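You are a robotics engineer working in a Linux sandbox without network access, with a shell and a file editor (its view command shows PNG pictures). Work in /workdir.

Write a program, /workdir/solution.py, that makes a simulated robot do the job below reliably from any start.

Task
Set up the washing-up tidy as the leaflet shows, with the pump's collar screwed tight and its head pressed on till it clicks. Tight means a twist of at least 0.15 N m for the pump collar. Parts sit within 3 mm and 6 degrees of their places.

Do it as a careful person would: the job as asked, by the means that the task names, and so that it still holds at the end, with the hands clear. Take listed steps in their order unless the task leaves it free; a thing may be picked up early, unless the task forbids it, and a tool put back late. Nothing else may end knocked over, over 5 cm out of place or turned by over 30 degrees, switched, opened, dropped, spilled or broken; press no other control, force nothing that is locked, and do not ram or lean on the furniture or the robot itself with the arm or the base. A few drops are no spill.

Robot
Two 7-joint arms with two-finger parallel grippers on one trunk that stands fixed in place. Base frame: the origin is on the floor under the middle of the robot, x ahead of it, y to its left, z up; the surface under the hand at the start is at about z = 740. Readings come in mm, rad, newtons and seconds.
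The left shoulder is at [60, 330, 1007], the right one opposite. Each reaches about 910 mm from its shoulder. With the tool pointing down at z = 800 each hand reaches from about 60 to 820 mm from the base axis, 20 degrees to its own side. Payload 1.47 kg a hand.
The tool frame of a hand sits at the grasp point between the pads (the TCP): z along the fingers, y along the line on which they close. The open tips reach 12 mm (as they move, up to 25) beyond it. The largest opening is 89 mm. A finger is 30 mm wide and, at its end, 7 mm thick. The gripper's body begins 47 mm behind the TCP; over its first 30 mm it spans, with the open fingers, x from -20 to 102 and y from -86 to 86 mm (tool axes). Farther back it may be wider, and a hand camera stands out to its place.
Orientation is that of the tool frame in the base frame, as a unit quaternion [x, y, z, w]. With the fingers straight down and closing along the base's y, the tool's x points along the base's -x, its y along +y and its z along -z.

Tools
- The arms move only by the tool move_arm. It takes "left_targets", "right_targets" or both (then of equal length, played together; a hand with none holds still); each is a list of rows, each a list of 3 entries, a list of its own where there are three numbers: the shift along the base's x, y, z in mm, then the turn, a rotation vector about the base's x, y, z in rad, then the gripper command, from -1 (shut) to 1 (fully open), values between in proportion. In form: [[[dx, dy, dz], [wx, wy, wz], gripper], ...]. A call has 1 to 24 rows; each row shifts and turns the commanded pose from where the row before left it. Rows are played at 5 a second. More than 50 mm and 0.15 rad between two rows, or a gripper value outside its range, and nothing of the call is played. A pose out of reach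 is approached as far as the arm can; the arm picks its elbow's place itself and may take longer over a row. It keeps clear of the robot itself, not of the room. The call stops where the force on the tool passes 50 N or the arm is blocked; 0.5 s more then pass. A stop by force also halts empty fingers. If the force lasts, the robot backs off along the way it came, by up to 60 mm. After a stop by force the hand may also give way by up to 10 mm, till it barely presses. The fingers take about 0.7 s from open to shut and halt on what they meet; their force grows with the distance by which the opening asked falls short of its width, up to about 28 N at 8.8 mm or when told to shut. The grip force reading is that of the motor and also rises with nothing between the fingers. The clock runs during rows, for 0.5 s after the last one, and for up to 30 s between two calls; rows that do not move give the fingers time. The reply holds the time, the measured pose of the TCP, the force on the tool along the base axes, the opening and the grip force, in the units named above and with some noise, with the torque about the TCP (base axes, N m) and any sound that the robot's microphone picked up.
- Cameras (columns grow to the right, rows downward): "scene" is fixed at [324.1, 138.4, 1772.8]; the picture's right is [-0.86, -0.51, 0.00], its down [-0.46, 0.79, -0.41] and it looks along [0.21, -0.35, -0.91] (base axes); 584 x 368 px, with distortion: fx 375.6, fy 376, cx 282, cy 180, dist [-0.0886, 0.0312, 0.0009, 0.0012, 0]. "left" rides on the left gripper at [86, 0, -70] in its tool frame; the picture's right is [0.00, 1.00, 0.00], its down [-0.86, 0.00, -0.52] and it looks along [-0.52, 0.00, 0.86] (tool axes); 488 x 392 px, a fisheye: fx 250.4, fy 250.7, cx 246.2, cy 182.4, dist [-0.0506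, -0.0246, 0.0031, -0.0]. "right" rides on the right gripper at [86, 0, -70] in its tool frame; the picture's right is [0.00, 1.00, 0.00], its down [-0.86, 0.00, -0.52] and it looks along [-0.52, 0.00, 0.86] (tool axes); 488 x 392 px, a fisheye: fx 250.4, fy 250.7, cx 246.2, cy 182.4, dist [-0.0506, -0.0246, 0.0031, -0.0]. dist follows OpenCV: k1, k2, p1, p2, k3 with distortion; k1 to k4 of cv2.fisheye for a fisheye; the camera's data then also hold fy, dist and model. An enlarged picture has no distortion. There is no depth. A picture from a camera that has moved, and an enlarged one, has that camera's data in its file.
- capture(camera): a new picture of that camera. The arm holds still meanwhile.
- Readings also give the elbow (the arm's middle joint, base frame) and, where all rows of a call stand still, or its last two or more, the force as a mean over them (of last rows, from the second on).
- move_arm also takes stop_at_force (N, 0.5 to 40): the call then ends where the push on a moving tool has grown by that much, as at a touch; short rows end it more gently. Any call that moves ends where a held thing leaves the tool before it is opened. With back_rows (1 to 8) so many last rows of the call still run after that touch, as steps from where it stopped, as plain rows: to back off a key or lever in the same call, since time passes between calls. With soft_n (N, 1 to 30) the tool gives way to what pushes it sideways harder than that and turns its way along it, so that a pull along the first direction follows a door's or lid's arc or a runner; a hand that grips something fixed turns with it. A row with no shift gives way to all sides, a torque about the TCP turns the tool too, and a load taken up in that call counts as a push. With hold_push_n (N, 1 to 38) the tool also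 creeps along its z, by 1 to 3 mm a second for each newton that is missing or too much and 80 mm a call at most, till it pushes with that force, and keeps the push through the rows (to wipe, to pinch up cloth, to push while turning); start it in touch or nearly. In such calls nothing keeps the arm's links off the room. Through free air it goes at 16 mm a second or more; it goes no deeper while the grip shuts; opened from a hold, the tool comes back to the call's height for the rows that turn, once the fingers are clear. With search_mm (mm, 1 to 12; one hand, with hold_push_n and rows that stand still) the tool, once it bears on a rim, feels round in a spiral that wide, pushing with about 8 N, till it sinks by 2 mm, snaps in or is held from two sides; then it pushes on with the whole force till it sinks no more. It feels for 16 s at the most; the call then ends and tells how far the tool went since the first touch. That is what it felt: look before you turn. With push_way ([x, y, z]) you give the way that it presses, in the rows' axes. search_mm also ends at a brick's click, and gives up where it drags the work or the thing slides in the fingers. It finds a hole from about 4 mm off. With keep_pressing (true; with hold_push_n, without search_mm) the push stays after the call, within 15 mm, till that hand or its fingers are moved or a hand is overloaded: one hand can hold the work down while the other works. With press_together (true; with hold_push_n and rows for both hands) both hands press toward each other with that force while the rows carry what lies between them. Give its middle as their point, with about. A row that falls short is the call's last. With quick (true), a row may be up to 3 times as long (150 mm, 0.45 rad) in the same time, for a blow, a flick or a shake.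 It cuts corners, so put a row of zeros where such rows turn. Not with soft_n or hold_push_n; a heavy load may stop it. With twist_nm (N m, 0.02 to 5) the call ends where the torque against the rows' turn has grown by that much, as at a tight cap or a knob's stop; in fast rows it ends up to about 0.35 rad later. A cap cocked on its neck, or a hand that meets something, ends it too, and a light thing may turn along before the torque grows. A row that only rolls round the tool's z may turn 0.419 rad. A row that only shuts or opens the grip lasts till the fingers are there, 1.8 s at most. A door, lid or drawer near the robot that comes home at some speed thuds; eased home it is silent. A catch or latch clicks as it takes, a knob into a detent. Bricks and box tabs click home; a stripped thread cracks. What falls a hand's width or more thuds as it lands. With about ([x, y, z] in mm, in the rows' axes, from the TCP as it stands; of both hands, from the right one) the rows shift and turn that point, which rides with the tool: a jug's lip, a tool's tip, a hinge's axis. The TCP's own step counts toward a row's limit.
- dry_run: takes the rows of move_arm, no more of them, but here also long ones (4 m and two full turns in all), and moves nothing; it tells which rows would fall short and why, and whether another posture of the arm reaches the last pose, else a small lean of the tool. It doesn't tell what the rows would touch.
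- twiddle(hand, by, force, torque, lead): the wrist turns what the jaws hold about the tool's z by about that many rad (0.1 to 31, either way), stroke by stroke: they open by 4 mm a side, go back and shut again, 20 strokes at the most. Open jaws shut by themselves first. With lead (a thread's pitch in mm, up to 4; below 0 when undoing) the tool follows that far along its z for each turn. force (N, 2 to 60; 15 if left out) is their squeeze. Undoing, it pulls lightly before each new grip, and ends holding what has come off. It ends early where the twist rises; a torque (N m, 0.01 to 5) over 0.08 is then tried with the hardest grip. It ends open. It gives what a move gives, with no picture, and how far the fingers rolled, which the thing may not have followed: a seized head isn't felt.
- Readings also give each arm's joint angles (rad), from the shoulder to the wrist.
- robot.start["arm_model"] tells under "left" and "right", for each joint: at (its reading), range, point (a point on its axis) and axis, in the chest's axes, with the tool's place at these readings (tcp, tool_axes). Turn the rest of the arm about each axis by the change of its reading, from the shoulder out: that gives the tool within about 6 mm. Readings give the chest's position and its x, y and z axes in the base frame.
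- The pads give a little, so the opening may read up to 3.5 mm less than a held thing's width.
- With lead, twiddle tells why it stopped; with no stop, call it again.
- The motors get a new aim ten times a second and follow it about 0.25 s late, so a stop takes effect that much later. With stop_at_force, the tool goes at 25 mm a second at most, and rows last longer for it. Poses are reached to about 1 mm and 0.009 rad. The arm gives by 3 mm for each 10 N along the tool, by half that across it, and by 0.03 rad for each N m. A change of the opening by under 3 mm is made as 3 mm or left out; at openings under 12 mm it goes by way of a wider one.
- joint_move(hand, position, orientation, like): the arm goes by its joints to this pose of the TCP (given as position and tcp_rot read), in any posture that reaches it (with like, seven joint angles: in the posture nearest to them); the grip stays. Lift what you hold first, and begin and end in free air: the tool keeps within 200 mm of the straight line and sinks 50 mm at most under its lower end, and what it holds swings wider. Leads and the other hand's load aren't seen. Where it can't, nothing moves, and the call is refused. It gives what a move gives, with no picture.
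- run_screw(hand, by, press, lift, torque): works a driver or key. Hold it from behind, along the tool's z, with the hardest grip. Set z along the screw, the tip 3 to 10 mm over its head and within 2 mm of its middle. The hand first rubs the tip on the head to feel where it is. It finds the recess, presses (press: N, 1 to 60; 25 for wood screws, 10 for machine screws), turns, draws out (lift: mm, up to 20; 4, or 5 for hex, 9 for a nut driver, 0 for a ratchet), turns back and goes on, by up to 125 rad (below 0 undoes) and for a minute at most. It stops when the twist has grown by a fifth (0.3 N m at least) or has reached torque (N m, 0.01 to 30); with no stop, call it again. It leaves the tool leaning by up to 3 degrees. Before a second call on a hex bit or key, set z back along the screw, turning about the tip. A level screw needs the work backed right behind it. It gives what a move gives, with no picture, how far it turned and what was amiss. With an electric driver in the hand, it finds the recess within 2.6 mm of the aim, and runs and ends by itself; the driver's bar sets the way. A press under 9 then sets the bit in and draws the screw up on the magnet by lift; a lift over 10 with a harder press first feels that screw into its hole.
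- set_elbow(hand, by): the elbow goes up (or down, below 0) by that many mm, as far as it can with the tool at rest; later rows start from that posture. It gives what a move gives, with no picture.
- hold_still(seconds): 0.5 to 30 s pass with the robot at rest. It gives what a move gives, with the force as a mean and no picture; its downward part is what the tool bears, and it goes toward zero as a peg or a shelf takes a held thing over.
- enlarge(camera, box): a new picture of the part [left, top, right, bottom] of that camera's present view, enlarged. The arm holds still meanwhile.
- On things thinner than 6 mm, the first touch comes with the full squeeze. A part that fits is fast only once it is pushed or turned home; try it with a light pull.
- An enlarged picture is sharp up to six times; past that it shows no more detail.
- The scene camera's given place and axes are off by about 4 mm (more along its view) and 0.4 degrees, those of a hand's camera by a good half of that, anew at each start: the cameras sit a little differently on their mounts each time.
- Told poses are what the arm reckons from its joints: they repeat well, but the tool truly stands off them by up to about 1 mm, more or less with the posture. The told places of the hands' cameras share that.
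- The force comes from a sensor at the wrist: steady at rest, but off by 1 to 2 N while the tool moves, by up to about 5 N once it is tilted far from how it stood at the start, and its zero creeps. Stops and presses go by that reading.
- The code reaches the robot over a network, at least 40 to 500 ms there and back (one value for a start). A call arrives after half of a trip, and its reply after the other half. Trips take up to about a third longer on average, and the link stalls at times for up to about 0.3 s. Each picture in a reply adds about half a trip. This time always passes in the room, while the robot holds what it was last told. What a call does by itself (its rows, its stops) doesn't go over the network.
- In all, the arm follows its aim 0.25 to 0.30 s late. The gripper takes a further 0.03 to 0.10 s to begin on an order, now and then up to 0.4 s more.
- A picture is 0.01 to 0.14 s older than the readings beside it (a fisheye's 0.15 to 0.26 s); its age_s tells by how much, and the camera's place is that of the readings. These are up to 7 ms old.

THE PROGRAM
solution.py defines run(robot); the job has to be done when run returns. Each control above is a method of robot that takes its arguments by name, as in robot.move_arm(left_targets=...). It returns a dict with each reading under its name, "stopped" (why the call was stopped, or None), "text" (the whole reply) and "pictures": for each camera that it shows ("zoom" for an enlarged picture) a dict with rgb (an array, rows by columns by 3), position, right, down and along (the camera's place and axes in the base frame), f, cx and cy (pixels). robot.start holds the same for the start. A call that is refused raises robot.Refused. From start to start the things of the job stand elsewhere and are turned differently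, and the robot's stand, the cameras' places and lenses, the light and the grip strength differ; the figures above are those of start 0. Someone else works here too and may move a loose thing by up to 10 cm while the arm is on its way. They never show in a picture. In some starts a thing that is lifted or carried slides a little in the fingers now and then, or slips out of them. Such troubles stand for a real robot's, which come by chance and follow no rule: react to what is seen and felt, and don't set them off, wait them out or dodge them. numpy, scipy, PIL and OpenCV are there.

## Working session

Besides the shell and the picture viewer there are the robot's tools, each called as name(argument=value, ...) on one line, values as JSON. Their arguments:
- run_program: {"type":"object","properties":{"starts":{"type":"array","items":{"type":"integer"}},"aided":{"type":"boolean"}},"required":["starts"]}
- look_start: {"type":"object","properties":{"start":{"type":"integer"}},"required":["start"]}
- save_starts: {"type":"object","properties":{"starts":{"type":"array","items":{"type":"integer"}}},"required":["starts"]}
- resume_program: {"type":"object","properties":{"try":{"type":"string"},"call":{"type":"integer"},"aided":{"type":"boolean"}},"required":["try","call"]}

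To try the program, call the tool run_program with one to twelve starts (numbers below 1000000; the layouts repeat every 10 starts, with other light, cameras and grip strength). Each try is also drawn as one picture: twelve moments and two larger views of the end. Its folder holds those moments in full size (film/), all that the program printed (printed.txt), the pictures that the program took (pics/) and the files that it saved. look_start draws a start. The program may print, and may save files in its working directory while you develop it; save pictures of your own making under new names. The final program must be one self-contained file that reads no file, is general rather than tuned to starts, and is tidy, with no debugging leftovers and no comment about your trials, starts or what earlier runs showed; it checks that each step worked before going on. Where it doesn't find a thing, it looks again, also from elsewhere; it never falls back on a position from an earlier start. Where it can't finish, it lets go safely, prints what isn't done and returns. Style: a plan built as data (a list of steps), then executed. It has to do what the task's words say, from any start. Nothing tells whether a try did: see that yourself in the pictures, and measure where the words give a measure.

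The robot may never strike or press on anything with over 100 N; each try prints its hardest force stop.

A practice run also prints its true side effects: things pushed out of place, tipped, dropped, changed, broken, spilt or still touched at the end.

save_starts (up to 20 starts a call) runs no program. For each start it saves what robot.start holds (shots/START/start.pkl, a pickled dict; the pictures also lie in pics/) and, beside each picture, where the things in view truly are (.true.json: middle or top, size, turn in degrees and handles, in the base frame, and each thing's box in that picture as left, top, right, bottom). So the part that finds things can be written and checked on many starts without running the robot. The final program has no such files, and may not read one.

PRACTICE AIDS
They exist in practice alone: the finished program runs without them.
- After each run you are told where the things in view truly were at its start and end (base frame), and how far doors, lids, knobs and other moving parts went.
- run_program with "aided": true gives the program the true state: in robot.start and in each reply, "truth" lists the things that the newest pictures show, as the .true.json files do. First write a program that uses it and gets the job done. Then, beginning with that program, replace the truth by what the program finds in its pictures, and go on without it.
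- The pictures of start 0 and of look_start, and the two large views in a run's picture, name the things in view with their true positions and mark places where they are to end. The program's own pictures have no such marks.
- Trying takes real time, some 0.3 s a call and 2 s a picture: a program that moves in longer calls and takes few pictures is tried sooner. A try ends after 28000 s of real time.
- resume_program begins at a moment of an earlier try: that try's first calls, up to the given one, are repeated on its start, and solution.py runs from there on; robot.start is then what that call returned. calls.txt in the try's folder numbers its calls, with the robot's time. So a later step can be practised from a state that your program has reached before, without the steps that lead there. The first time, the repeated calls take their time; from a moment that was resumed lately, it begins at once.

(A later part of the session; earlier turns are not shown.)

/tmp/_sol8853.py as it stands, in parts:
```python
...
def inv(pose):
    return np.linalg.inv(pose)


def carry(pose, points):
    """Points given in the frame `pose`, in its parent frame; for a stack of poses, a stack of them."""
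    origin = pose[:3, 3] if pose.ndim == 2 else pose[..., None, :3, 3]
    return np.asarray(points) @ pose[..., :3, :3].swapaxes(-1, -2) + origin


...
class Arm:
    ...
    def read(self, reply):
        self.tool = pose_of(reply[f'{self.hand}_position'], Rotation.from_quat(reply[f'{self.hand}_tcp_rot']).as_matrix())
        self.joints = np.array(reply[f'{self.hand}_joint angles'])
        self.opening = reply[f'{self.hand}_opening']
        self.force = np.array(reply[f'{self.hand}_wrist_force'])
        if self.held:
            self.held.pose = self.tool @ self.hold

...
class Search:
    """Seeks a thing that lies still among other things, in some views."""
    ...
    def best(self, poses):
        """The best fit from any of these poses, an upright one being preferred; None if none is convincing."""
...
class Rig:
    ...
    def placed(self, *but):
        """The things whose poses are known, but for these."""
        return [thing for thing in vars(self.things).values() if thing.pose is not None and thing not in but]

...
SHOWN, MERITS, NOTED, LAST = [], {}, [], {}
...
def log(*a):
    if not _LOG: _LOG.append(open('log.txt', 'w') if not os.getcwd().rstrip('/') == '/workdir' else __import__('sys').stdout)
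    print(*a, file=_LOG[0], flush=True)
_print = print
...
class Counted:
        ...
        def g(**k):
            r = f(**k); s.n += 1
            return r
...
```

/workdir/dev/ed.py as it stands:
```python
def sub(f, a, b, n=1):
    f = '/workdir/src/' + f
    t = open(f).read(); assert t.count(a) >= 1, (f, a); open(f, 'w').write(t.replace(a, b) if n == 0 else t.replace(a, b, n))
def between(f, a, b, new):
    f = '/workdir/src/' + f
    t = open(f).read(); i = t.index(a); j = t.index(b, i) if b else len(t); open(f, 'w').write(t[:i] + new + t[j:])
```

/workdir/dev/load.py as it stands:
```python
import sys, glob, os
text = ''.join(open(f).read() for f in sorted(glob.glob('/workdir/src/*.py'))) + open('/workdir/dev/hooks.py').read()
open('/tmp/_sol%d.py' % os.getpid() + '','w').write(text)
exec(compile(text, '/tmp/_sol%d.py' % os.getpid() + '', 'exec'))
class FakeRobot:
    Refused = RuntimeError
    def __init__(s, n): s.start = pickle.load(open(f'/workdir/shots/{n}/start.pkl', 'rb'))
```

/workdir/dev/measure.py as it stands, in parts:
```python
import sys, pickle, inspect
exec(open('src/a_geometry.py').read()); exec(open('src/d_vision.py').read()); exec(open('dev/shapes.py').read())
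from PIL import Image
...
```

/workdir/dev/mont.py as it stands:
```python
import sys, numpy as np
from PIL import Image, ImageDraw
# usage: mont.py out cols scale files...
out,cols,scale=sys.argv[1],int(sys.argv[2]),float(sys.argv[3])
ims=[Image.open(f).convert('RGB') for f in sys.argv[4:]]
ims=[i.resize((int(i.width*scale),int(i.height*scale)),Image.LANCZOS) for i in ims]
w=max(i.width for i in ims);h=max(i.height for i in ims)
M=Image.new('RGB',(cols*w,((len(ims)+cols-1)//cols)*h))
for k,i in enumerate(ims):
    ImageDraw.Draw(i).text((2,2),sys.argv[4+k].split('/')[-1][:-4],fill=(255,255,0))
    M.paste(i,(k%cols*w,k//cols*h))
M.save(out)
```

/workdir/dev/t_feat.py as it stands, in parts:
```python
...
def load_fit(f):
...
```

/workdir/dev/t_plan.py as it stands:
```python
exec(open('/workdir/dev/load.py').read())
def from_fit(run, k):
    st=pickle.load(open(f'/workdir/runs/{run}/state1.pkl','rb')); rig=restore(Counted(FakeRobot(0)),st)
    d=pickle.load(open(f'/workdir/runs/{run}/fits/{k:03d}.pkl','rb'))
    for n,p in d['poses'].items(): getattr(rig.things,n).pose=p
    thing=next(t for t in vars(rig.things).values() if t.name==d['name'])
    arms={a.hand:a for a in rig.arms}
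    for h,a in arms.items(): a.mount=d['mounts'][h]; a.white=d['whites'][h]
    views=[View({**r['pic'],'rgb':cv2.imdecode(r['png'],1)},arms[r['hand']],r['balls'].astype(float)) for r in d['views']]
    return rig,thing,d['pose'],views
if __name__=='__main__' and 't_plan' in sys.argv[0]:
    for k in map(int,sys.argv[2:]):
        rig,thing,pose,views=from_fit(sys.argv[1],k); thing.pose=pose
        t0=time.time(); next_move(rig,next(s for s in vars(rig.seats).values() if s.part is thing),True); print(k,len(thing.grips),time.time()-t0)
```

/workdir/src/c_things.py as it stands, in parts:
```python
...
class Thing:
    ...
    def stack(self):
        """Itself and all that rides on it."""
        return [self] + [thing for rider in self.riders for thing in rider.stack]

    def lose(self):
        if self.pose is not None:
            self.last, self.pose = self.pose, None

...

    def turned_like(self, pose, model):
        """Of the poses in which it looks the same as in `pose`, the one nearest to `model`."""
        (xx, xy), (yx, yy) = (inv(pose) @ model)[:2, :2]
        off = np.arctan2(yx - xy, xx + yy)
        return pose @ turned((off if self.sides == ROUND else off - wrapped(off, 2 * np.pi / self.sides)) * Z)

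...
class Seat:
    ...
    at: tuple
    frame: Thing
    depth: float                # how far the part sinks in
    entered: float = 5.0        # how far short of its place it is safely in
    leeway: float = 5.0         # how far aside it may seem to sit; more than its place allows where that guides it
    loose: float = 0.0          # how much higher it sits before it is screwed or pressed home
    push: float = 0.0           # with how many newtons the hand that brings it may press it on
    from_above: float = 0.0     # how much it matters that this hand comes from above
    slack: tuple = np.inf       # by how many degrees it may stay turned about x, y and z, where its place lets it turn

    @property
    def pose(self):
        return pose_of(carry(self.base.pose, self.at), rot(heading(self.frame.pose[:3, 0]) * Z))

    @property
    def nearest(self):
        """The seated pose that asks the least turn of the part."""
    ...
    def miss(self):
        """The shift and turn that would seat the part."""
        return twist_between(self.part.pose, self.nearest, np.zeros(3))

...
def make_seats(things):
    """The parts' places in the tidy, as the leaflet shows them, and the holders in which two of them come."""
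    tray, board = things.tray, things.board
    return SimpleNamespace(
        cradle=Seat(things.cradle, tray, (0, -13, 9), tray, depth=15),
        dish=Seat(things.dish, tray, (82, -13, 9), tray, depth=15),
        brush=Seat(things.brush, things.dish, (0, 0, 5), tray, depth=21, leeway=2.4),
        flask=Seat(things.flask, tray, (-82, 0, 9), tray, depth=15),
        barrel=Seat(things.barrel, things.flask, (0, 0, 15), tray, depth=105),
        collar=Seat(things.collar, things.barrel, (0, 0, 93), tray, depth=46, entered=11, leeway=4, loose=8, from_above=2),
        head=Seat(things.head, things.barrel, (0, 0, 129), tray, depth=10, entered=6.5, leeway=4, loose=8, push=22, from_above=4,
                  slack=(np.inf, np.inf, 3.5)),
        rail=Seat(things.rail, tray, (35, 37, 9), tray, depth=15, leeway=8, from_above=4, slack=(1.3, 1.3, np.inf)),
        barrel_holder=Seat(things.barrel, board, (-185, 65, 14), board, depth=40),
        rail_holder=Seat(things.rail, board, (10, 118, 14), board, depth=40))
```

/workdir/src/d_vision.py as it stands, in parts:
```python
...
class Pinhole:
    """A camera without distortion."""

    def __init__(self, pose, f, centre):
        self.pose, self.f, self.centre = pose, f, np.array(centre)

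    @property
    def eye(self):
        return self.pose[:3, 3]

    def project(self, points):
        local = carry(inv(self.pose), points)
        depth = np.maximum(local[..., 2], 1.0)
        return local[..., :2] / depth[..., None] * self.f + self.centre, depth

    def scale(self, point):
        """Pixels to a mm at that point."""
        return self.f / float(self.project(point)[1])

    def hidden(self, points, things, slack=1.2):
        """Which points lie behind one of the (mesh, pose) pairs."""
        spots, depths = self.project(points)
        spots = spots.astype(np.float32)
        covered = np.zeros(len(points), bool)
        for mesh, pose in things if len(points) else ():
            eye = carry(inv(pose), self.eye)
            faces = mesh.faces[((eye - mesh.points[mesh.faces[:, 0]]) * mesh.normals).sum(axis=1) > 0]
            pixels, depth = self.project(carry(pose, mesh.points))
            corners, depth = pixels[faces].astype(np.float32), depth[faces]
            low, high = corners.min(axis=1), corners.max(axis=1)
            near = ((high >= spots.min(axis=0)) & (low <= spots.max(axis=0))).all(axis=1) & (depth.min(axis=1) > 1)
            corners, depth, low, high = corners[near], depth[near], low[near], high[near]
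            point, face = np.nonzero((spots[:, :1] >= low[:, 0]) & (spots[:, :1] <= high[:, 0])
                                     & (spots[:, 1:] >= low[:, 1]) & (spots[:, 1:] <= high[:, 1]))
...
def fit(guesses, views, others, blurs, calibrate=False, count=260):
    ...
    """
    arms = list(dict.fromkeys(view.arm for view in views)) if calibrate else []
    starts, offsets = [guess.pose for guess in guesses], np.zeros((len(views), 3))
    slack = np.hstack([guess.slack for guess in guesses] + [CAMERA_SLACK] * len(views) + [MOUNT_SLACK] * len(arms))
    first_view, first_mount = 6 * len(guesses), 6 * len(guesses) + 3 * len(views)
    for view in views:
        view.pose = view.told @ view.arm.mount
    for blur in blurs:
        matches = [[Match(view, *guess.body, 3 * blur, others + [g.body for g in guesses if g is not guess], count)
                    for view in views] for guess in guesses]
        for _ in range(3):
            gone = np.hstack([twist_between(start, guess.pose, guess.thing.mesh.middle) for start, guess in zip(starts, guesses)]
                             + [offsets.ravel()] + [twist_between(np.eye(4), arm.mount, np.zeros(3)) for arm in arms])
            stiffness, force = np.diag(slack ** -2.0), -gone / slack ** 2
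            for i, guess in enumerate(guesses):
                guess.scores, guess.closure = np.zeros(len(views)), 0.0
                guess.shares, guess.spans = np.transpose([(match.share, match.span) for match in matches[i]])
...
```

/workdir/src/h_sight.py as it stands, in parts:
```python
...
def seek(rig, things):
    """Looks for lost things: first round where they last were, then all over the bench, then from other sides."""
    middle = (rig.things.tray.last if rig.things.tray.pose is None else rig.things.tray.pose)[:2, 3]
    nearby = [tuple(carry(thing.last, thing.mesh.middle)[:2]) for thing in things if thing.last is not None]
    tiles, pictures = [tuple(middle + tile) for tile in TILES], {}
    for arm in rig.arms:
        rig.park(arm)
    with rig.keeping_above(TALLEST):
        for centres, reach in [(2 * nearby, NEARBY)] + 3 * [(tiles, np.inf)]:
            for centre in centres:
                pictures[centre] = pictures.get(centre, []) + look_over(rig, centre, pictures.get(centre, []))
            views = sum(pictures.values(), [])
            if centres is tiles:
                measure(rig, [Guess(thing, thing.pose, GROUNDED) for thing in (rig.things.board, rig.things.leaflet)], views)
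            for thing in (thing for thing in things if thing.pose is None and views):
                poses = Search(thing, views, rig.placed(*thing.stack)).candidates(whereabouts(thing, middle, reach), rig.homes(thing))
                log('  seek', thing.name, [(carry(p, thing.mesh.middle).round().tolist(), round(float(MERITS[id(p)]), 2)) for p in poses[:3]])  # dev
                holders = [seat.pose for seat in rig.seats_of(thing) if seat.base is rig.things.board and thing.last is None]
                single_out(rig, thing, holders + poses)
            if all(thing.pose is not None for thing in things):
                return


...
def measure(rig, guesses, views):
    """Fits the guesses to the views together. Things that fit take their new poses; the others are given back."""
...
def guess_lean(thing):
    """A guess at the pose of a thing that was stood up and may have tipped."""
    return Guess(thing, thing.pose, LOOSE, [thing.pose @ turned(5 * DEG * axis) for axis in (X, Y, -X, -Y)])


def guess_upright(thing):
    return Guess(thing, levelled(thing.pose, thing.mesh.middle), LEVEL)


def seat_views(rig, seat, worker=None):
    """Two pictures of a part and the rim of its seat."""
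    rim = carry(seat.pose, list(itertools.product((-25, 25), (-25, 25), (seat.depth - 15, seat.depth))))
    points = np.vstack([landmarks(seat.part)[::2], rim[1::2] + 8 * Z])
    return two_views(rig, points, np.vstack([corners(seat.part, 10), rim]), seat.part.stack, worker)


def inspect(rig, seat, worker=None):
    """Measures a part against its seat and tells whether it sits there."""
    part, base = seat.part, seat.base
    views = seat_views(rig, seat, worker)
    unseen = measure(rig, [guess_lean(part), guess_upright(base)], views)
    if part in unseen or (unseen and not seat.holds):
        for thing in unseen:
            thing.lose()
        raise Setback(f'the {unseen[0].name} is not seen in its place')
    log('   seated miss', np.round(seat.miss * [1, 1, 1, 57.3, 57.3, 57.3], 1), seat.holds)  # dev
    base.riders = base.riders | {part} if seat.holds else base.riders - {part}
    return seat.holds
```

View /workdir/runs/037_start101/film.png

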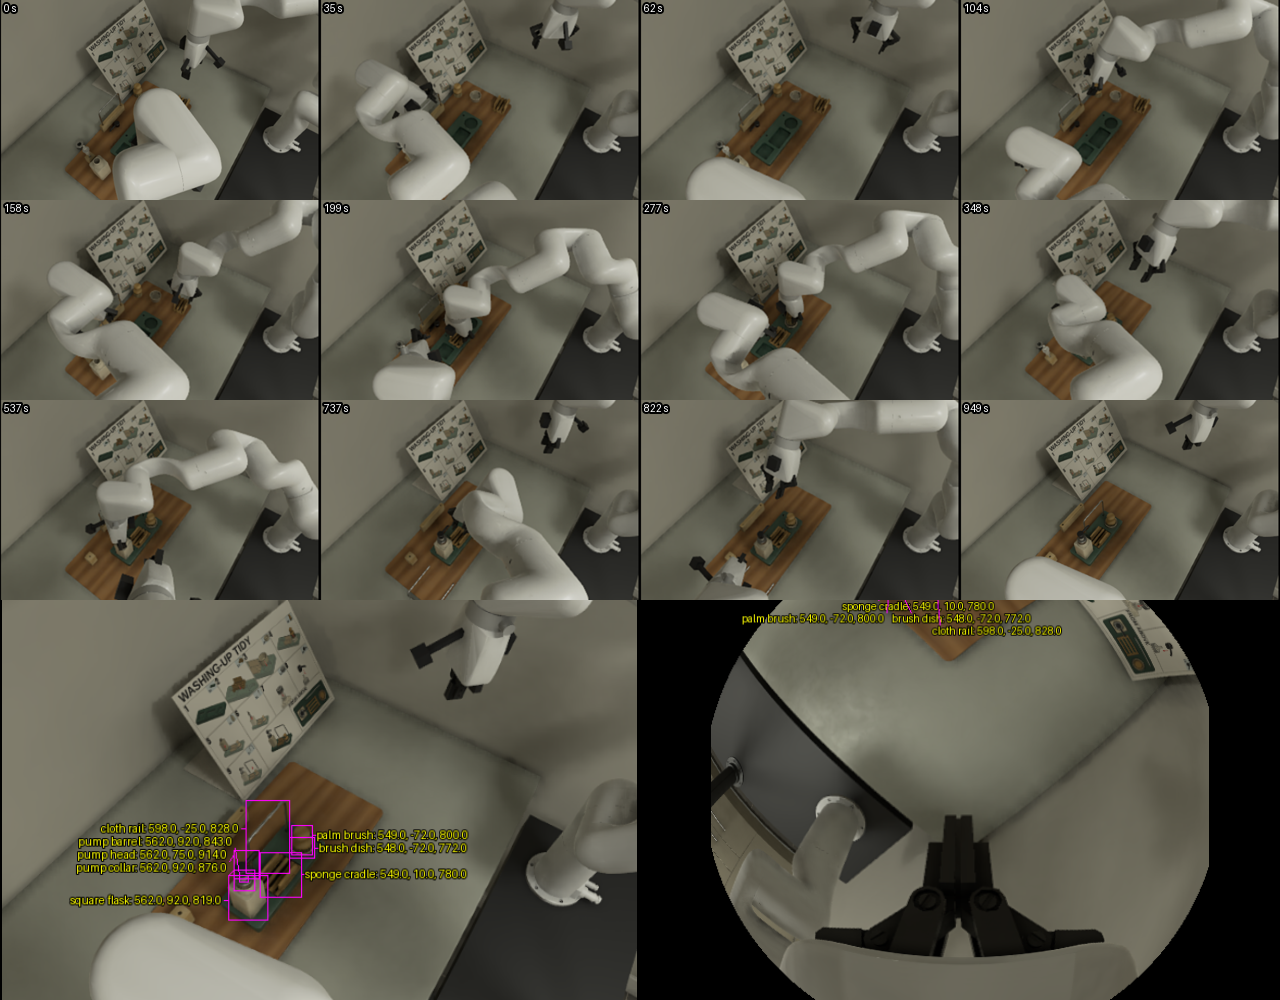

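```bash
cd /workdir; cat dev/t_why.py | head -40; python3 dev/mont.py /tmp/m.png 2 0.7 runs/037_start101/fits/00{7,9}.jpg runs/037_start101/fits/0{22,24,14,15}.jpg; grep -h -B2 "seated miss" runs/0{29,36}_start*/log.txt | grep -A2 "pump head mid" | grep -E "barrel|seated" | paste - - | sed -E 's/.*score/score/' | cut -c1-170
```

```text
exec(open('/workdir/dev/t_plan.py').read())
def why(rig,thing,*but):
    for arm in rig.arms:
        room=rig.room(arm,thing,*but,parked=True); rise=room.rise(thing,thing.pose)
        G=thing.grips; var=(thing.pose@spins(thing.sides))
        tools=(var[None]@G['tool'][:,None]).reshape(-1,4,4); g=np.repeat(G,thing.sides)
        ok=tools[:,2,2]<0.1
        ok&=np.array([ (carry(t,hand_balls(round(w))[:,:3])[:,2]-hand_balls(round(w))[:,3]).min()>TABLE+1 for t,w in zip(tools,g['width'])])
        tools,g=tools[ok],g[ok]
        j,v=arm.solve(tools); away=withdrawn(tools,g['stand_off']); above=shifted(tools,rise*Z)
        v1=arm.solve(away,j)[1]; v2=arm.solve(above,j)[1]
        cl=lambda T,f: np.array([room.clearance(moved_balls(t[None],hand_balls(f(w))))[0] for t,w in zip(T,g['width'])])
        c0=cl(tools,gap_for); c1=cl(away,gap_for); c2=cl(above,round); c3=room.clearance(arm.limb_balls(j))
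        print(arm.hand,'rise',rise,'n',len(tools),'ik',v.sum(),'ik all',(v&v1&v2).sum(),'| hand at',(c0>.8).sum(),'away',((c0>.8)&(c1>.8)).sum(),'above',((c0>.8)&(c1>.8)&(c2>.8)).sum(),'| ik+hand',(v&(c0>.8)).sum(),(v&v1&v2&(c0>.8)).sum(),(v&v1&v2&(c0>.8)&(c1>.8)&(c2>.8)).sum(),'limbs',(v&v1&v2&(c0>.8)&(c1>.8)&(c2>.8)&(c3>.8)).sum())
        score=np.where(v,np.minimum(c0,10),-99)
        for i in np.argsort(-score)[:4]: print('    w %.0f flaw %.1f tilt %.0f az %.0f cam %.0f ik %d%d%d gaps %.1f %.1f %.1f %.1f'%(g['width'][i],g['flaw'][i],angle_between(tools[i,:3,2],-Z)/DEG,heading(tools[i,:3,2])/DEG,heading(tools[i,:3,0])/DEG,v[i],v1[i],v2[i],c0[i],c1[i],c2[i],c3[i]),j[i])
def from_state(run,k): return restore(Counted(FakeRobot(0)),pickle.load(open(f'/workdir/runs/{run}/state{k}.pkl','rb')))
if 't_why' in sys.argv[0]:
    rig=from_state(sys.argv[1],int(sys.argv[2])); th=rig.things; t=getattr(th,sys.argv[3])
    print({k:np.round(x.middle).tolist() for k,x in vars(th).items() if x.pose is not None}, 'tilt', angle_between(t.pose[:3,2],Z)/DEG)
    why(rig,t); print('without rail'); why(rig,t,th.rail)
score 0.67 [0.8  0.72] share [0.13 0.06] moved 2.6 	   seated miss [0.9 0.  2.6 0.2 0.1 0. ] True
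score 0.60 [0.67 0.69] share [0.13 0.12] moved 0.7 	   seated miss [-0.3 -0.4  1.  -0.2 -0.2 -0.1] True
score 0.62 [0.65 0.72] share [0.21 0.14] moved 0.9 	   seated miss [ 0.2  0.1  1.2 -0.4 -0.5 -0.1] True
score 0.43 [0.72 0.04] share [0.14 0.07] moved 0.8 	   seated miss [-0.2 -0.6  1.8 -0.9  0.  -0.2] True
score 0.33 [0.29 0.4 ] share [0.3  0.36] moved 5.5 	   seated miss [-0.4  0.   1.4 -0.9  0.1 -0.2] True
score 0.55 [0.74 0.22] share [0.19 0.07] moved 2.6 	   seated miss [ 0.8  0.9 -6.6  2.6 -2.2  2. ] True
score 0.62 [0.67 0.7 ] share [0.17 0.14] moved 3.1 	   seated miss [-0.   0.  -6.   3.3 -1.7  2.3] True
score 0.60 [0.63 0.72] share [0.12 0.12] moved 0.5 	   seated miss [-0.  -0.1  0.5  0.4 -0.2  2.1] True
score 0.40 [0.36 0.46] share [0.35 0.35] moved 5.1 	   seated miss [-0.1  0.1  0.6 -0.2 -0.   2.2] True
score 0.51 [0.45 0.65] share [0.15 0.16] moved 0.4 	   seated miss [-0.1  0.   0.7  0.  -0.3  0.4] True
score 0.60 [0.64 0.69] share [0.15 0.14] moved 0.8 	   seated miss [ 0.   0.1  1.1  0.2 -0.2 -0.1] True
score 0.54 [0.76 0.43] share [0.16 0.17] moved 1.2 	   seated miss [-0.   0.1  1.2 -0.4 -0.3 -0.2] True
score 0.57 [0.66 0.62] share [0.14 0.09] moved 0.8 	   seated miss [-0.1 -0.1  0.6  0.2 -0.1  0.2] True
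score 0.64 [0.68 0.81] share [0.13 0.08] moved 1.0 	   seated miss [-0.   0.1  1.5 -0.2 -0.3 -0.4] True
score 0.54 [0.59 0.66] share [0.14 0.08] moved 1.7 	   seated miss [-0.7  0.1  1.9 -0.2  0.1  0.1] True
score 0.58 [0.63 0.66] share [0.14 0.14] moved 2.0 	   seated miss [-0.5 -1.2  2.1  0.2 -0.9  0.4] True
score 0.52 [0.69 0.  ] share [0.09 0.  ] moved 1.1 	   seated miss [-0.2 -0.9  1.1 -0.1 -0.3  0.3] True
score 0.27 [0.36 0.19] share [0.33 0.22] moved 3.2 	   seated miss [ 0.1 -0.2 -0.2 -0.1  0.  -0.2] True
score 0.67 [0.76 0.  ] share [0.21 0.  ] moved 0.7 	   seated miss [-2.3  5.3 -9.9 14.3  6.5  3.9] False
score 0.68 [0.75 0.84] share [0.12 0.07] moved 2.0 	   seated miss [-0.2  0.2  1.8  0.4 -0.5 -0.4] True
score 0.64 [0.77 0.65] share [0.15 0.05] moved 0.9 	   seated miss [ 0.1  0.2  0.2  0.2 -0.5  0.2] True
score 0.62 [0.6  0.86] share [0.11 0.09] moved 1.7 	   seated miss [ 0.1  0.   1.6 -0.6 -0.8  0.2] True
```

View /tmp/m.png

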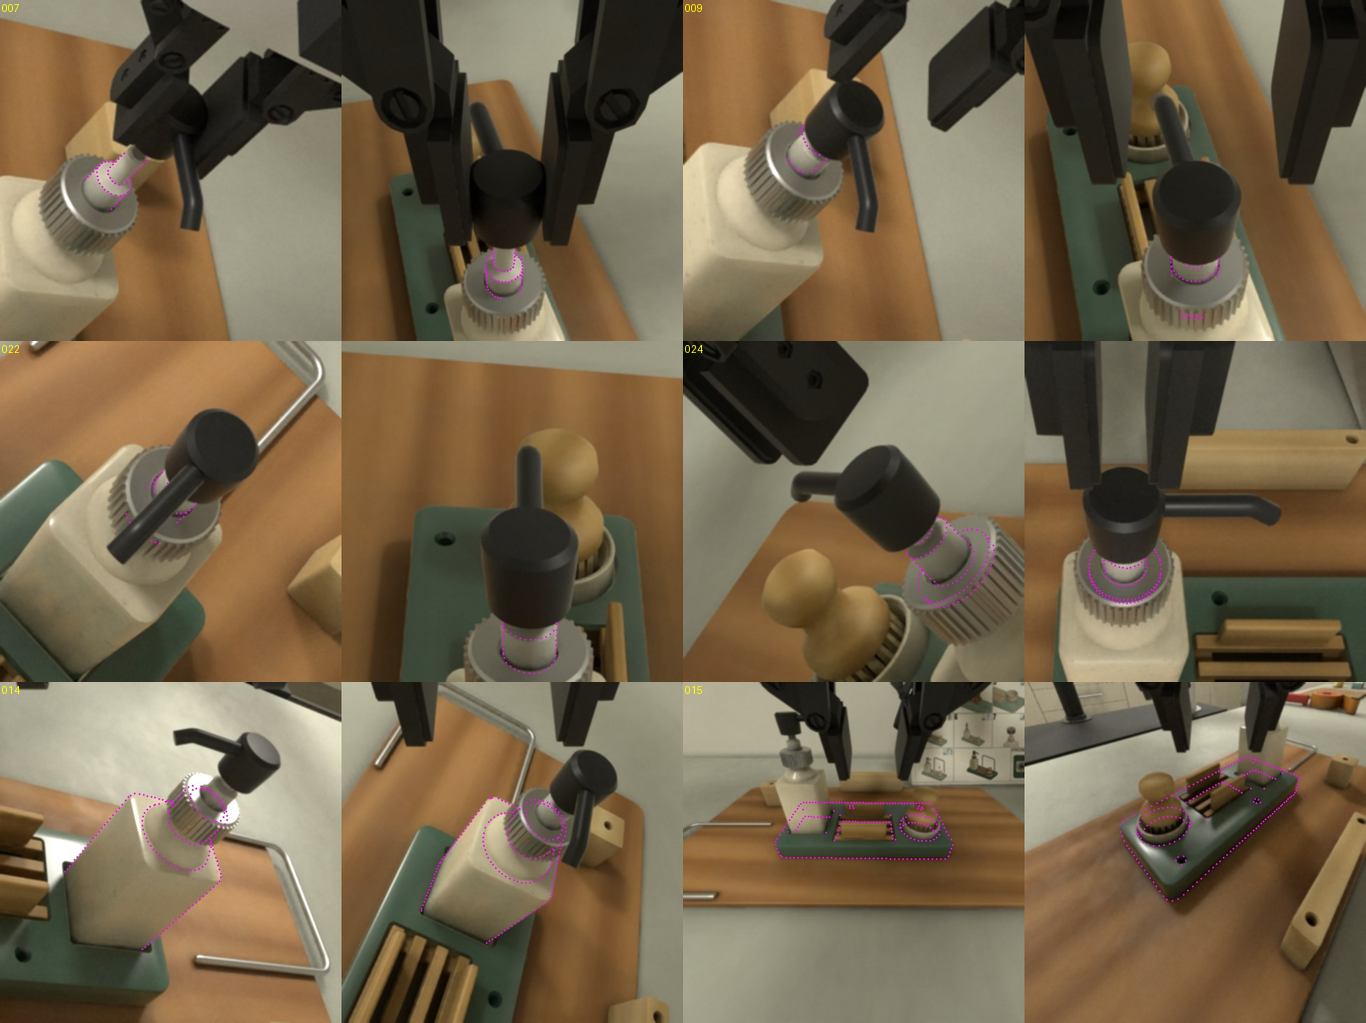

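```bash
cd /workdir; cat dev/t_feat.py | head -40; cat dev/t_plan.py | head -30; ls dev
```

```text
exec(open('/workdir/dev/load.py').read())
import glob, scipy.linalg as sl
RIG={}
def load_fit(f):
    run=f.split('/')[-3]
    if 'rig' not in RIG:
        st=pickle.load(open('/workdir/runs/036_start100/state1.pkl','rb')); RIG['rig']=restore(Counted(FakeRobot(0)),st)
    rig=RIG['rig']; d=pickle.load(open(f,'rb'))
    for n,p in d['poses'].items(): getattr(rig.things,n).pose=p
    thing=next(t for t in vars(rig.things).values() if t.name==d['name'])
    arms={a.hand:a for a in rig.arms}
    for h,a in arms.items(): a.mount=d['mounts'][h]; a.white=d['whites'][h]
    views=[View({**r['pic'],'rgb':cv2.imdecode(r['png'],1)},arms[r['hand']],r['balls'].astype(float)) for r in d['views']]
    return rig,thing,d['pose'],views
def lines_of(run):
    out={}; step=0
    for l in open(f'/workdir/runs/{run}/log.txt'):
        if l.startswith('STEP'): step=int(l.split()[1])
        m=re.match(r'\s+\[(\d+)\]( BAD)? ',l)
        if m: out[int(m[1])]=(step,bool(m[2]),'{' in l)
    return out
if 't_feat' in sys.argv[0]:
    part,of=int(sys.argv[1]),int(sys.argv[2]); rows=[]
    runs=[r.split('/')[-2] for r in sorted(glob.glob('/workdir/runs/0[23]*/log.txt'))]
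    for run in runs[part::of]:
        for k,(step,bad,searched) in lines_of(run).items():
            f=f'/workdir/runs/{run}/fits/{k:03d}.pkl'
            if not searched or not os.path.exists(f): continue
            try: rig,thing,pose,views=load_fit(f)
            except Exception as e: print(f,e); continue
            if not thing.pinches: continue
            others=[(t.mesh,t.pose) for t in rig.placed(thing)]
            g,=fit([Guess(thing,pose,LOOSE)],views,others,FINE[2:],count=180)
            per=[]
            for v in views:
                m=Match(v,thing.mesh,g.pose,1.2,others,260)
                if len(m.points)<8: per.append(None); continue
                gaps,w,pulls,pts=m.misses(g.pose,0.4)
                per.append(dict(w=w,pulls=pulls,pts=pts,pix=m.pixels,nrm=m.normals,scale=m.scale,share=m.share,span=m.span,grain=v.grain))
            rows.append(dict(run=run,k=k,step=step,bad=bad,name=thing.name,pose=g.pose,middle=g.middle,score=g.score,gain=g.gain,per=per,radius=thing.mesh.radius))
exec(open('/workdir/dev/load.py').read())
def from_fit(run, k):
    st=pickle.load(open(f'/workdir/runs/{run}/state1.pkl','rb')); rig=restore(Counted(FakeRobot(0)),st)
    d=pickle.load(open(f'/workdir/runs/{run}/fits/{k:03d}.pkl','rb'))
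    for n,p in d['poses'].items(): getattr(rig.things,n).pose=p
    thing=next(t for t in vars(rig.things).values() if t.name==d['name'])
    arms={a.hand:a for a in rig.arms}
    for h,a in arms.items(): a.mount=d['mounts'][h]; a.white=d['whites'][h]
    views=[View({**r['pic'],'rgb':cv2.imdecode(r['png'],1)},arms[r['hand']],r['balls'].astype(float)) for r in d['views']]
    return rig,thing,d['pose'],views
if __name__=='__main__' and 't_plan' in sys.argv[0]:
    for k in map(int,sys.argv[2:]):
        rig,thing,pose,views=from_fit(sys.argv[1],k); thing.pose=pose
        t0=time.time(); next_move(rig,next(s for s in vars(rig.seats).values() if s.part is thing),True); print(k,len(thing.grips),time.time()-t0)
base.py
brief.sh
build.py
ed.py
hooks.py
load.py
measure.py
mont.py
offline.py
poses.pkl
rect.py
shapes.py
sim.py
t_colour.py
t_cover.py
t_feat.py
t_moved.py
t_plan.py
t_prof.py
t_refit.py
t_route.py
t_search.py
t_see.py
t_see2.py
t_seq.py
t_way.py
t_why.py
x1.py
x2.py
x3.py
x_aside.py
x_drop.py
x_hr.py
x_press.py
x_tray.py
x_way.py
```

```bash
cd /workdir; cp -r src old/src_before_load; python3 - <<'E'
exec(open('dev/ed.py').read())
between('c_things.py', '    def lose(self):', '    def turned_like', '''    @property
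    def latest(self):
        """Its pose, or the last one known."""
        return self.last if self.pose is None else self.pose

    def lose(self):
        self.last, self.pose = self.latest, None

    def riders_at(self, pose):
        """All that rides on it, each with the pose that it has when the thing is in `pose`."""
        return [(rider, self.turned_like(pose, self.latest) @ inv(self.latest) @ rider.pose)
                for rider in self.stack[1:] if rider.pose is not None]

    def move_to(self, pose):
        """Takes a newly measured pose; its riders go along."""
        for rider, carried in self.riders_at(pose):
            rider.pose = carried
        self.pose = pose if self.latest is None else self.turned_like(pose, self.latest)

''')
sub('d_vision.py', '''    @property
    def middle(self):
        return carry(self.pose, self.thing.mesh.middle)
''', '''    @property
    def load(self):
        """The bodies of its riders, which hide parts of it wherever it is."""
        return [(rider.mesh, pose) for rider, pose in self.thing.riders_at(self.pose)]

    @property
    def middle(self):
        return carry(self.pose, self.thing.mesh.middle)
''')
sub('d_vision.py', '''3 * blur, others + [g.body for g in guesses if g is not guess], count)''', '''3 * blur, others + guess.load + [g.body for g in guesses if g is not guess], count)''')
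sub('h_sight.py', '''(rig.things.tray.last if rig.things.tray.pose is None else rig.things.tray.pose)[:2, 3]''', '''rig.things.tray.latest[:2, 3]''')
E
cat dev/load.py; cat > dev/t_insp.py <<'E'
exec(open('/workdir/dev/t_feat.py').read().split("if 't_feat' in")[0])
def cases(run):
    L=open(f'/workdir/runs/{run}/log.txt').read().split('\n'); step=0
    for i,l in enumerate(L):
        if l.startswith('STEP'): step=int(l.split()[1])
        if 'seated miss' in l:
            a,b=(re.match(r'\s+\[(\d+)\]',L[j]) for j in (i-2,i-1))
            if a and b: yield step,int(a[1]),int(b[1]),l
def setup(run,step,a):
    rig,part,pose,views=load_fit(f'/workdir/runs/{run}/fits/{a:03d}.pkl')
    st=pickle.load(open(f'/workdir/runs/{run}/state{step}.pkl','rb')); by={t.name:t for t in vars(rig.things).values()}
    for n,r in st['riders'].items(): getattr(rig.things,n).riders={by[x] for x in r}
    seat=next(s for s in vars(rig.seats).values() if s.part is part)
    return rig,seat,views
if 't_insp' in sys.argv[0]:
    show=lambda *a,**k: None
    names=sys.argv[1].split(',')
    for run in [r.split('/')[-2] for pat in sys.argv[2:] for r in sorted(glob.glob(f'/workdir/runs/{pat}*/log.txt'))]:
        for step,a,b,l in cases(run):
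            name=pickle.load(open(f'/workdir/runs/{run}/fits/{a:03d}.pkl','rb'))['name']
            if name.split()[-1] not in names: continue
            out=f'{run} {a:3d} {name.split()[-1]:7s}'
            rig,seat,views=setup(run,step,a); before=seat.base.pose
            gs=[guess_lean(seat.part),guess_upright(seat.base)]; measure(rig,gs,views)
            out+=' | hop %s s%.2f C%.2f sh%.2f'%(np.round(seat.miss[:3],1),gs[1].score,gs[1].closure,gs[1].shares.max())
            rig,seat,views=setup(run,step,a)
            gs=[guess_lean(seat.part)]; measure(rig,gs,views)
            out+=' | kept %s'%np.round(seat.miss[:3],1)
            _print(out,flush=True)
E
export OMP_NUM_THREADS=1 OPENBLAS_NUM_THREADS=1; (python3 dev/t_insp.py head 029 036 037 > /tmp/a.txt 2>&1 &  python3 dev/t_insp.py collar 036 > /tmp/b.txt 2>&1; wait); cat /tmp/a.txt /tmp/b.txt
```

```text
import sys, glob, os
text = ''.join(open(f).read() for f in sorted(glob.glob('/workdir/src/*.py'))) + open('/workdir/dev/hooks.py').read()
open('/tmp/_sol%d.py' % os.getpid() + '','w').write(text)
exec(compile(text, '/tmp/_sol%d.py' % os.getpid() + '', 'exec'))
class FakeRobot:
    Refused = RuntimeError
    def __init__(s, n): s.start = pickle.load(open(f'/workdir/shots/{n}/start.pkl', 'rb'))
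029_start40  59 head    | hop [1.1 0.1 2.7] s0.55 C0.06 sh0.09 | kept [0.3 0.1 0.1]
029_start41  62 head    | hop [0.4 0.9 3.8] s0.61 C0.13 sh0.12 | kept [-0.2  0.   0.4]
029_start42  64 head    | hop [0.3 0.2 4.4] s0.72 C0.14 sh0.11 | kept [-0.4 -0.4  0.9]
029_start43  60 head    | hop [-0.3 -0.7  1.9] s0.58 C0.14 sh0.14 | kept [-0.5 -0.4  1.1]
029_start43  89 head    | hop [ 1.2 -0.1  0. ] s0.51 C0.13 sh0.12 | kept [-0.6 -4.9 -0.8]
029_start45  81 head    | hop [-0.2 -0.1 -5.1] s0.65 C0.21 sh0.19 | kept [ 2.2  2.  -8.5]
029_start45  83 head    | hop [-0.   0.1 -6. ] s0.66 C0.19 sh0.17 | kept [-0.5  0.9 -3.1]
029_start45  85 head    | hop [ 0.1 -0.2  0.7] s0.57 C0.05 sh0.12 | kept [-0.4  0.2  0.3]
029_start45 100 head    | hop [-1.3  0.   3.1] s0.41 C0.10 sh0.10 | kept [ 2.2  3.2 -2.8]
029_start46  60 head    | hop [-0.1  0.1  0.7] s0.52 C0.12 sh0.16 | kept [0.  0.2 0.4]
029_start47  61 head    | hop [ 0.1 -0.2  1.3] s0.65 C0.13 sh0.15 | kept [-0.5  0.4  0.5]
029_start48  62 head    | hop [-0.   0.1  1.2] s0.68 C0.17 sh0.15 | kept [-0.4 -0.2  0.1]
029_start49  68 head    | hop [-0.1 -0.1  0.8] s0.57 C0.13 sh0.14 | kept [-0.4  0.4  0. ]
036_start100  61 head    | hop [-0.   0.1  1.5] s0.63 C0.13 sh0.13 | kept [-0.4  0.3  0.6]
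036_start101  60 head    | hop [-0.7  0.2  1.9] s0.57 C0.09 sh0.13 | kept [-0.3  0.3  0.2]
036_start102  58 head    | hop [0.3 0.5 4.9] s0.68 C0.08 sh0.07 | kept [-0.3 -0.3  0.2]
036_start103  60 head    | hop [-0.2 -0.9  1.1] s0.52 C0.09 sh0.09 | kept [-0.4  0.1  0.6]
036_start104  62 head    | hop [1.1 0.  0.4] s0.45 C0.08 sh0.11 | kept [ 0.1 -0.2 -0.2]
036_start106  60 head    | hop [-2.3  5.3 -9.9] s0.67 C0.23 sh0.21 | kept [-1.7  5.7 -9.9]
036_start106  68 head    | hop [ 1.   0.1 -0.7] s0.55 C0.13 sh0.12 | kept [ 0.2 -0.1 -0.2]
036_start107  58 head    | hop [0.1 0.3 0.2] s0.66 C0.16 sh0.15 | kept [-0.7  0.4  0.1]
036_start108  65 head    | hop [-0.6  0.1  2.2] s0.52 C0.08 sh0.11 | kept [ 0.7 -1.5  1.1]
037_start101   8 head    | hop [1.7 4.8 1.2] s0.57 C0.13 sh0.15 | kept [-0.1 -0.   0.5]
037_start101  21 head    | hop [-0.1 -5.  -4. ] s0.45 C0.12 sh0.18 | kept [-0.8 -0.6 -1.6]
037_start101  23 head    | hop [-1.5 -3.4 -0.1] s0.35 C0.10 sh0.38 | kept [-0.8 -4.3 -2.8]
037_start101  25 head    | hop [-0.3 -0.4  2.1] s0.42 C0.12 sh0.32 | kept [-0.7 -0.5  0.4]
036_start100  51 collar  | hop [ 0.  -0.2 -7.4] s0.78 C0.41 sh0.31 | kept [ 0.6 -0.2 -7.9]
036_start100  53 collar  | hop [-0.7  0.1 -7.1] s0.75 C0.32 sh0.29 | kept [ 0.1 -0.9 -7.4]
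036_start100  55 collar  | hop [-0.5 -0.4 -0.4] s0.63 C0.36 sh0.34 | kept [-0.2 -1.5 -0.3]
036_start101  48 collar  | hop [ 0.4 -0.6 -6.7] s0.81 C0.42 sh0.29 | kept [ 0.3 -1.6 -7. ]
036_start101  50 collar  | hop [ 0.4 -0.3 -6.8] s0.62 C0.28 sh0.28 | kept [ 0.5 -1.2 -7.4]
036_start101  52 collar  | hop [-0.1  0.9  1.2] s0.65 C0.35 sh0.32 | kept [0.2 1.8 1.4]
036_start102  48 collar  | hop [ 0.1  0.5 -6.9] s0.76 C0.37 sh0.30 | kept [-0.4  0.3 -6.6]
036_start102  50 collar  | hop [-1.2 -1.1 -4.7] s0.74 C0.37 sh0.28 | kept [-0.3 -0.6 -7.4]
036_start102  52 collar  | hop [-0.3 -1.4  2.7] s0.67 C0.33 sh0.37 | kept [ 0.  -1.   2.6]
036_start103  50 collar  | hop [-0.5 -0.3 -6.5] s0.60 C0.32 sh0.29 | kept [ 1.4 -0.4 -8.9]
036_start103  52 collar  | hop [-0.1 -0.5 -7.4] s0.83 C0.41 sh0.28 | kept [-0.1  0.9 -5.2]
036_start103  54 collar  | hop [-0.6 -0.3  0.1] s0.69 C0.35 sh0.35 | kept [ 0.3 -1.2  0.3]
036_start104  52 collar  | hop [-0.2  0.7 -7.6] s0.68 C0.35 sh0.35 | kept [-0.4 -0.2 -7.4]
036_start104  54 collar  | hop [-0.5  1.1 -7.5] s0.70 C0.31 sh0.29 | kept [-0.4  2.9 -8.5]
036_start104  56 collar  | hop [-0.5  0.8  1.4] s0.71 C0.32 sh0.32 | kept [-0.   2.5  0.9]
036_start105  50 collar  | hop [-0.1  1.4 -7. ] s0.64 C0.32 sh0.31 | kept [-0.7  1.8 -7.5]
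036_start105  52 collar  | hop [ 0.1 -1.6 -5.5] s0.67 C0.33 sh0.30 | kept [-0.2 -0.6 -6.9]
036_start105  54 collar  | hop [-0.1 -0.1  0.6] s0.61 C0.26 sh0.34 | kept [ 0.3 -1.1  2.6]
036_start106  48 collar  | hop [-0.3 -0.4 -6.6] s0.71 C0.34 sh0.28 | kept [-0.1 -0.2 -7. ]
036_start106  50 collar  | hop [-0.1 -0.5 -6.9] s0.72 C0.31 sh0.28 | kept [-0.2 -0.8 -7. ]
036_start106  52 collar  | hop [-0.4 -0.5  0.4] s0.71 C0.32 sh0.32 | kept [ 0.6 -0.5  1. ]
036_start107  48 collar  | hop [-0.   0.6 -7.2] s0.79 C0.38 sh0.27 | kept [ 0.5  0.6 -7.5]
036_start107  50 collar  | hop [ 0.3  1.1 -6.5] s0.67 C0.33 sh0.29 | kept [ 0.4  0.2 -7.1]
036_start107  52 collar  | hop [ 0.4  1.  -0.2] s0.68 C0.33 sh0.33 | kept [0.8 0.5 1.7]
036_start108  53 collar  | hop [ 0.2 -0.4 -7.4] s0.69 C0.34 sh0.31 | kept [ 0.8 -0.  -7.5]
036_start108  55 collar  | hop [-0.1 -0.2 -7.7] s0.76 C0.32 sh0.29 | kept [ 0.2 -0.7 -7.9]
036_start108  57 collar  | hop [ 0.3 -0.3  1.3] s0.68 C0.29 sh0.31 | kept [ 0.2 -0.6  0.7]
```

```bash
cd /workdir; python3 - <<'E'
exec(open('dev/ed.py').read())
sub('c_things.py', '''    slack: tuple = np.inf ''', '''    hides_base: bool = False    # whether too little of the base shows under it to be measured
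    slack: tuple = np.inf ''')
sub('c_things.py', '''entered=6.5, leeway=4, loose=8, push=22, from_above=4,
                  slack=''', '''entered=6.5, leeway=7, loose=8, push=22, from_above=4,
                  hides_base=True, slack=''')
sub('h_sight.py', '''    views = seat_views(rig, seat, worker)
    unseen = measure(rig, [guess_lean(part), guess_upright(base)], views)
''', '''    guesses = [guess_lean(part)] if seat.hides_base else [guess_lean(part), guess_upright(base)]
    unseen = measure(rig, guesses, seat_views(rig, seat, worker))
''')
E
cat > dev/t_load.py <<'E'
exec(open('/workdir/dev/t_insp.py').read().split("if 't_insp' in")[0])
show=lambda *a,**k: None
for k in (14,15,16,19):
    rig,thing,pose,views=load_fit(f'/workdir/runs/037_start101/fits/{k:03d}.pkl')
    st=pickle.load(open('/workdir/runs/037_start101/state8.pkl','rb')); by={t.name:t for t in vars(rig.things).values()}
    for n,r in st['riders'].items(): getattr(rig.things,n).riders={by[x] for x in r}
    for n,p in st['poses'].items():
        if getattr(rig.things,n).pose is None: getattr(rig.things,n).pose=p
    s=Search(thing,views,rig.placed(*thing.stack)); NOTED.clear(); g=s.best([pose]); _print(k,thing.name,NOTED,g and (g.middle,g.shares))
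E
export OMP_NUM_THREADS=1 OPENBLAS_NUM_THREADS=1; (python3 dev/t_insp.py brush,barrel 036 > /tmp/a.txt 2>&1 &  (python3 dev/t_load.py; python3 dev/t_insp.py rail,flask 036) > /tmp/b.txt 2>&1; wait); cat /tmp/a.txt /tmp/b.txt
```

```text
036_start100  33 brush   | hop [ 0.4 -1.  -1.1] s0.81 C0.66 sh0.47 | kept [ 0.3 -0.6 -0.7]
036_start100  45 barrel  | hop [0.1 0.  0.7] s0.57 C0.41 sh0.70 | kept [-0.   0.3 -0.5]
036_start101  30 brush   | hop [-0.2 -0.3 -0.7] s0.85 C0.68 sh0.48 | kept [-0.5 -0.7 -1. ]
036_start101  42 barrel  | hop [-0.5  0.1  0.2] s0.64 C0.54 sh0.68 | kept [-0.2  0.4 -0.5]
036_start102  30 brush   | hop [-1.3  1.8 -1. ] s0.82 C0.64 sh0.49 | kept [-1.1  1.  -1.9]
036_start102  42 barrel  | hop [-1.5  0.4  0.5] s0.64 C0.55 sh0.67 | kept [-1.4  0.4 -0.2]
036_start103  32 brush   | hop [-0.4  0.1 -0.9] s0.83 C0.66 sh0.46 | kept [-0.6  0.1 -1. ]
036_start103  44 barrel  | hop [-1.   0.1  0.5] s0.59 C0.40 sh0.63 | kept [-0.7 -0.2 -0.3]
036_start104  34 brush   | hop [-1.5  0.4 -0.8] s0.83 C0.68 sh0.50 | kept [-1.5  0.1 -1. ]
036_start104  46 barrel  | hop [ 0.1 -0.4  0.8] s0.60 C0.51 sh0.71 | kept [ 0.4  0.1 -0.7]
036_start105  32 brush   | hop [-0.1  0.  -1. ] s0.80 C0.66 sh0.48 | kept [-0.4  0.  -1.4]
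036_start105  44 barrel  | hop [-0.7 -1.1  0.5] s0.56 C0.43 sh0.67 | kept [ 0.3 -0.5 -0.5]
036_start106  30 brush   | hop [-0.7 -0.4 -0.9] s0.85 C0.69 sh0.47 | kept [-1.  -0.5 -1. ]
036_start106  42 barrel  | hop [-1.5  0.2  0.5] s0.55 C0.41 sh0.65 | kept [-0.9  0.4 -0.4]
036_start107  30 brush   | hop [-0.2 -0.  -1. ] s0.79 C0.65 sh0.50 | kept [-0.3  0.  -0.6]
036_start107  42 barrel  | hop [-0.4 -0.8  0.3] s0.65 C0.55 sh0.62 | kept [-0.4 -0.4 -0.4]
036_start108  33 brush   | hop [-0.9 -0.6 -1. ] s0.81 C0.64 sh0.49 | kept [-0.9 -0.7 -1.4]
036_start108  45 barrel  | hop [-0.7  1.2  0.5] s0.59 C0.43 sh0.69 | kept [-0.5  1.  -0.2]
036_start109  33 brush   | hop [-0.4 -0.1 -0.6] s0.83 C0.62 sh0.47 | kept [-0.8 -0.1 -0.5]
036_start109  47 barrel  | hop [ 0.4 -1.2  0.7] s0.63 C0.56 sh0.63 | kept [ 0.4 -0.3 -0.4]
14 flask ['t1 s0.57 C0.52 g201 c0.86'] (array([561.17,  92.81, 819.81]), array([0.57, 0.6 ]))
15 tray ['t0 s0.66 C0.57 g518 c0.40'] (array([561.73,  10.3 , 762.14]), array([0.5 , 0.57]))
16 tray ['t0 s0.60 C0.50 g537 c0.39'] (array([560.8 ,   9.81, 761.7 ]), array([0.54, 0.63]))
19 tray ['t0 s0.67 C0.57 g598 c0.33'] (array([560.92,  10.08, 761.44]), array([0.49, 0.62]))
036_start100  39 flask   | hop [-1.1 -0.5 -0.6] s0.73 C0.19 sh0.16 | kept [-0.7 -0.3 -1.7]
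036_start100  69 rail    | hop [-1.   0.6  0.2] s0.63 C0.45 sh0.46 | kept [-1.   0.9  0.5]
036_start101  36 flask   | hop [ 0.5  0.4 -1.2] s0.70 C0.16 sh0.21 | kept [ 0.1 -0.2 -0.3]
036_start101  66 rail    | hop [ 0.  -0.4  0.5] s0.58 C0.26 sh0.43 | kept [-0.1 -0.1  0.5]
036_start102  36 flask   | hop [ 1.5 -2.3 -0.9] s0.63 C0.37 sh0.38 | kept [ 1.6 -2.7  0.1]
036_start102  64 rail    | hop [0.1 0.4 0.1] s0.66 C0.30 sh0.37 | kept [0.3 0.6 0.1]
036_start102  66 rail    | hop [0.2 0.  0.1] s0.57 C0.17 sh0.40 | kept [0.2 0.6 0.2]
036_start102  68 rail    | hop [ 0.4 -0.4 -0.1] s0.64 C0.28 sh0.40 | kept [ 0.3 -0.5 -0.1]
036_start102  70 rail    | hop [ 0.3 -0.6 -0.1] s0.65 C0.38 sh0.41 | kept [ 0.3 -0.6 -0.3]
036_start102  72 rail    | hop [0.1 0.  0.1] s0.64 C0.19 sh0.38 | kept [ 0.5 -0.5 -0.3]
036_start102  74 rail    | hop [ 0.1 -0.2  0. ] s0.63 C0.21 sh0.41 | kept [ 0.  -0.1  0.1]
036_start102  76 rail    | hop [ 0.1 -0.1  0.1] s0.64 C0.18 sh0.36 | kept [ 0.2 -0.3  0. ]
036_start102  78 rail    | hop [ 0.4 -0.3 -0. ] s0.65 C0.26 sh0.42 | kept [ 0.4 -0.3 -0.1]
036_start102  80 rail    | hop [ 1.  -0.2  0.1] s0.62 C0.20 sh0.43 | kept [ 1.  -0.4  0.1]
036_start103  38 flask   | hop [-0.9 -0.6 -1.4] s0.72 C0.31 sh0.39 | kept [-1.2  2.7 -1. ]
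036_start103  69 rail    | hop [ 0.1  0.2 -0.4] s0.72 C0.42 sh0.41 | kept [ 0.2  0.7 -0.2]
036_start103  71 rail    | hop [ 0.4  0.1 -0.5] s0.68 C0.31 sh0.42 | kept [ 0.2  0.1 -0.4]
036_start103  73 rail    | hop [-0.3  0.  -0.5] s0.70 C0.24 sh0.37 | kept [-0.3 -0.1 -0.6]
036_start103  75 rail    | hop [-0.3  0.1 -0.5] s0.68 C0.18 sh0.37 | kept [-0.2  0.  -0.7]
036_start103  77 rail    | hop [-0.1  0.4 -0.3] s0.73 C0.25 sh0.37 | kept [ 0.   0.3 -0.6]
036_start103  79 rail    | hop [ 0.4  0.4 -0.4] s0.67 C0.29 sh0.41 | kept [-0.   0.6 -0. ]
036_start103  81 rail    | hop [ 0.1  0.3 -0.3] s0.68 C0.27 sh0.44 | kept [ 0.5  0.2 -0.4]
036_start104  40 flask   | hop [-0.4 -0.9 -0.8] s0.69 C0.48 sh0.44 | kept [-0.9  3.1 -1.3]
036_start104  68 rail    | hop [ 0.1 -0.6 -0. ] s0.55 C0.32 sh0.43 | kept [-0.4 -1.5 -1.2]
036_start105  38 flask   | hop [ 0.4 -0.9 -1.3] s0.72 C0.53 sh0.48 | kept [ 0.7  1.9 -1.9]
036_start106  36 flask   | hop [-0.9 -0.4 -1.1] s0.76 C0.16 sh0.15 | kept [-1.8 -0.7 -0.4]
036_start106  74 rail    | hop [-0.1  0.1  0. ] s0.65 C0.52 sh0.64 | kept [ 0.4  0.2 -0.8]
036_start107  36 flask   | hop [-0.2 -1.8 -1.2] s0.69 C0.42 sh0.37 | kept [-0.4 -1.1 -1. ]
036_start107  64 rail    | hop [ 0.3 -0.4  0.5] s0.55 C0.37 sh0.51 | kept [-0.  -0.8 -0.6]
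036_start108  39 flask   | hop [-1.5 -0.4 -0.8] s0.68 C0.17 sh0.25 | kept [-1.5 -1.1 -0.4]
036_start108  71 rail    | hop [ 0.3  0.3 -0.5] s0.63 C0.32 sh0.36 | kept [ 0.1 -0.2 -0.8]
036_start108  73 rail    | hop [ 0.5 -0.1 -0.2] s0.51 C0.34 sh0.47 | kept [-0.3 -0.2 -0.3]
036_start108  75 rail    | hop [-0.1 -0.1 -0.3] s0.56 C0.35 sh0.54 | kept [-0.2 -0.  -0.1]
036_start108  77 rail    | hop [-0.5 -0.2 -0.3] s0.55 C0.42 sh0.54 | kept [-0.3 -0.2 -0.8]
036_start108  79 rail    | hop [ 0.1 -0.4 -1. ] s0.57 C0.43 sh0.56 | kept [ 0.4 -0.1 -0.6]
036_start108  81 rail    | hop [ 0.5  0.  -0.1] s0.53 C0.39 sh0.50 | kept [ 0.1 -0.2 -1.2]
036_start108  83 rail    | hop [-0.1 -0.5 -0.3] s0.54 C0.39 sh0.54 | kept [-0.  -0.3 -0.1]
036_start109  41 flask   | hop [-0.4 -1.1 -0.9] s0.70 C0.40 sh0.37 | kept [-0.6 -0.5 -1.1]
```

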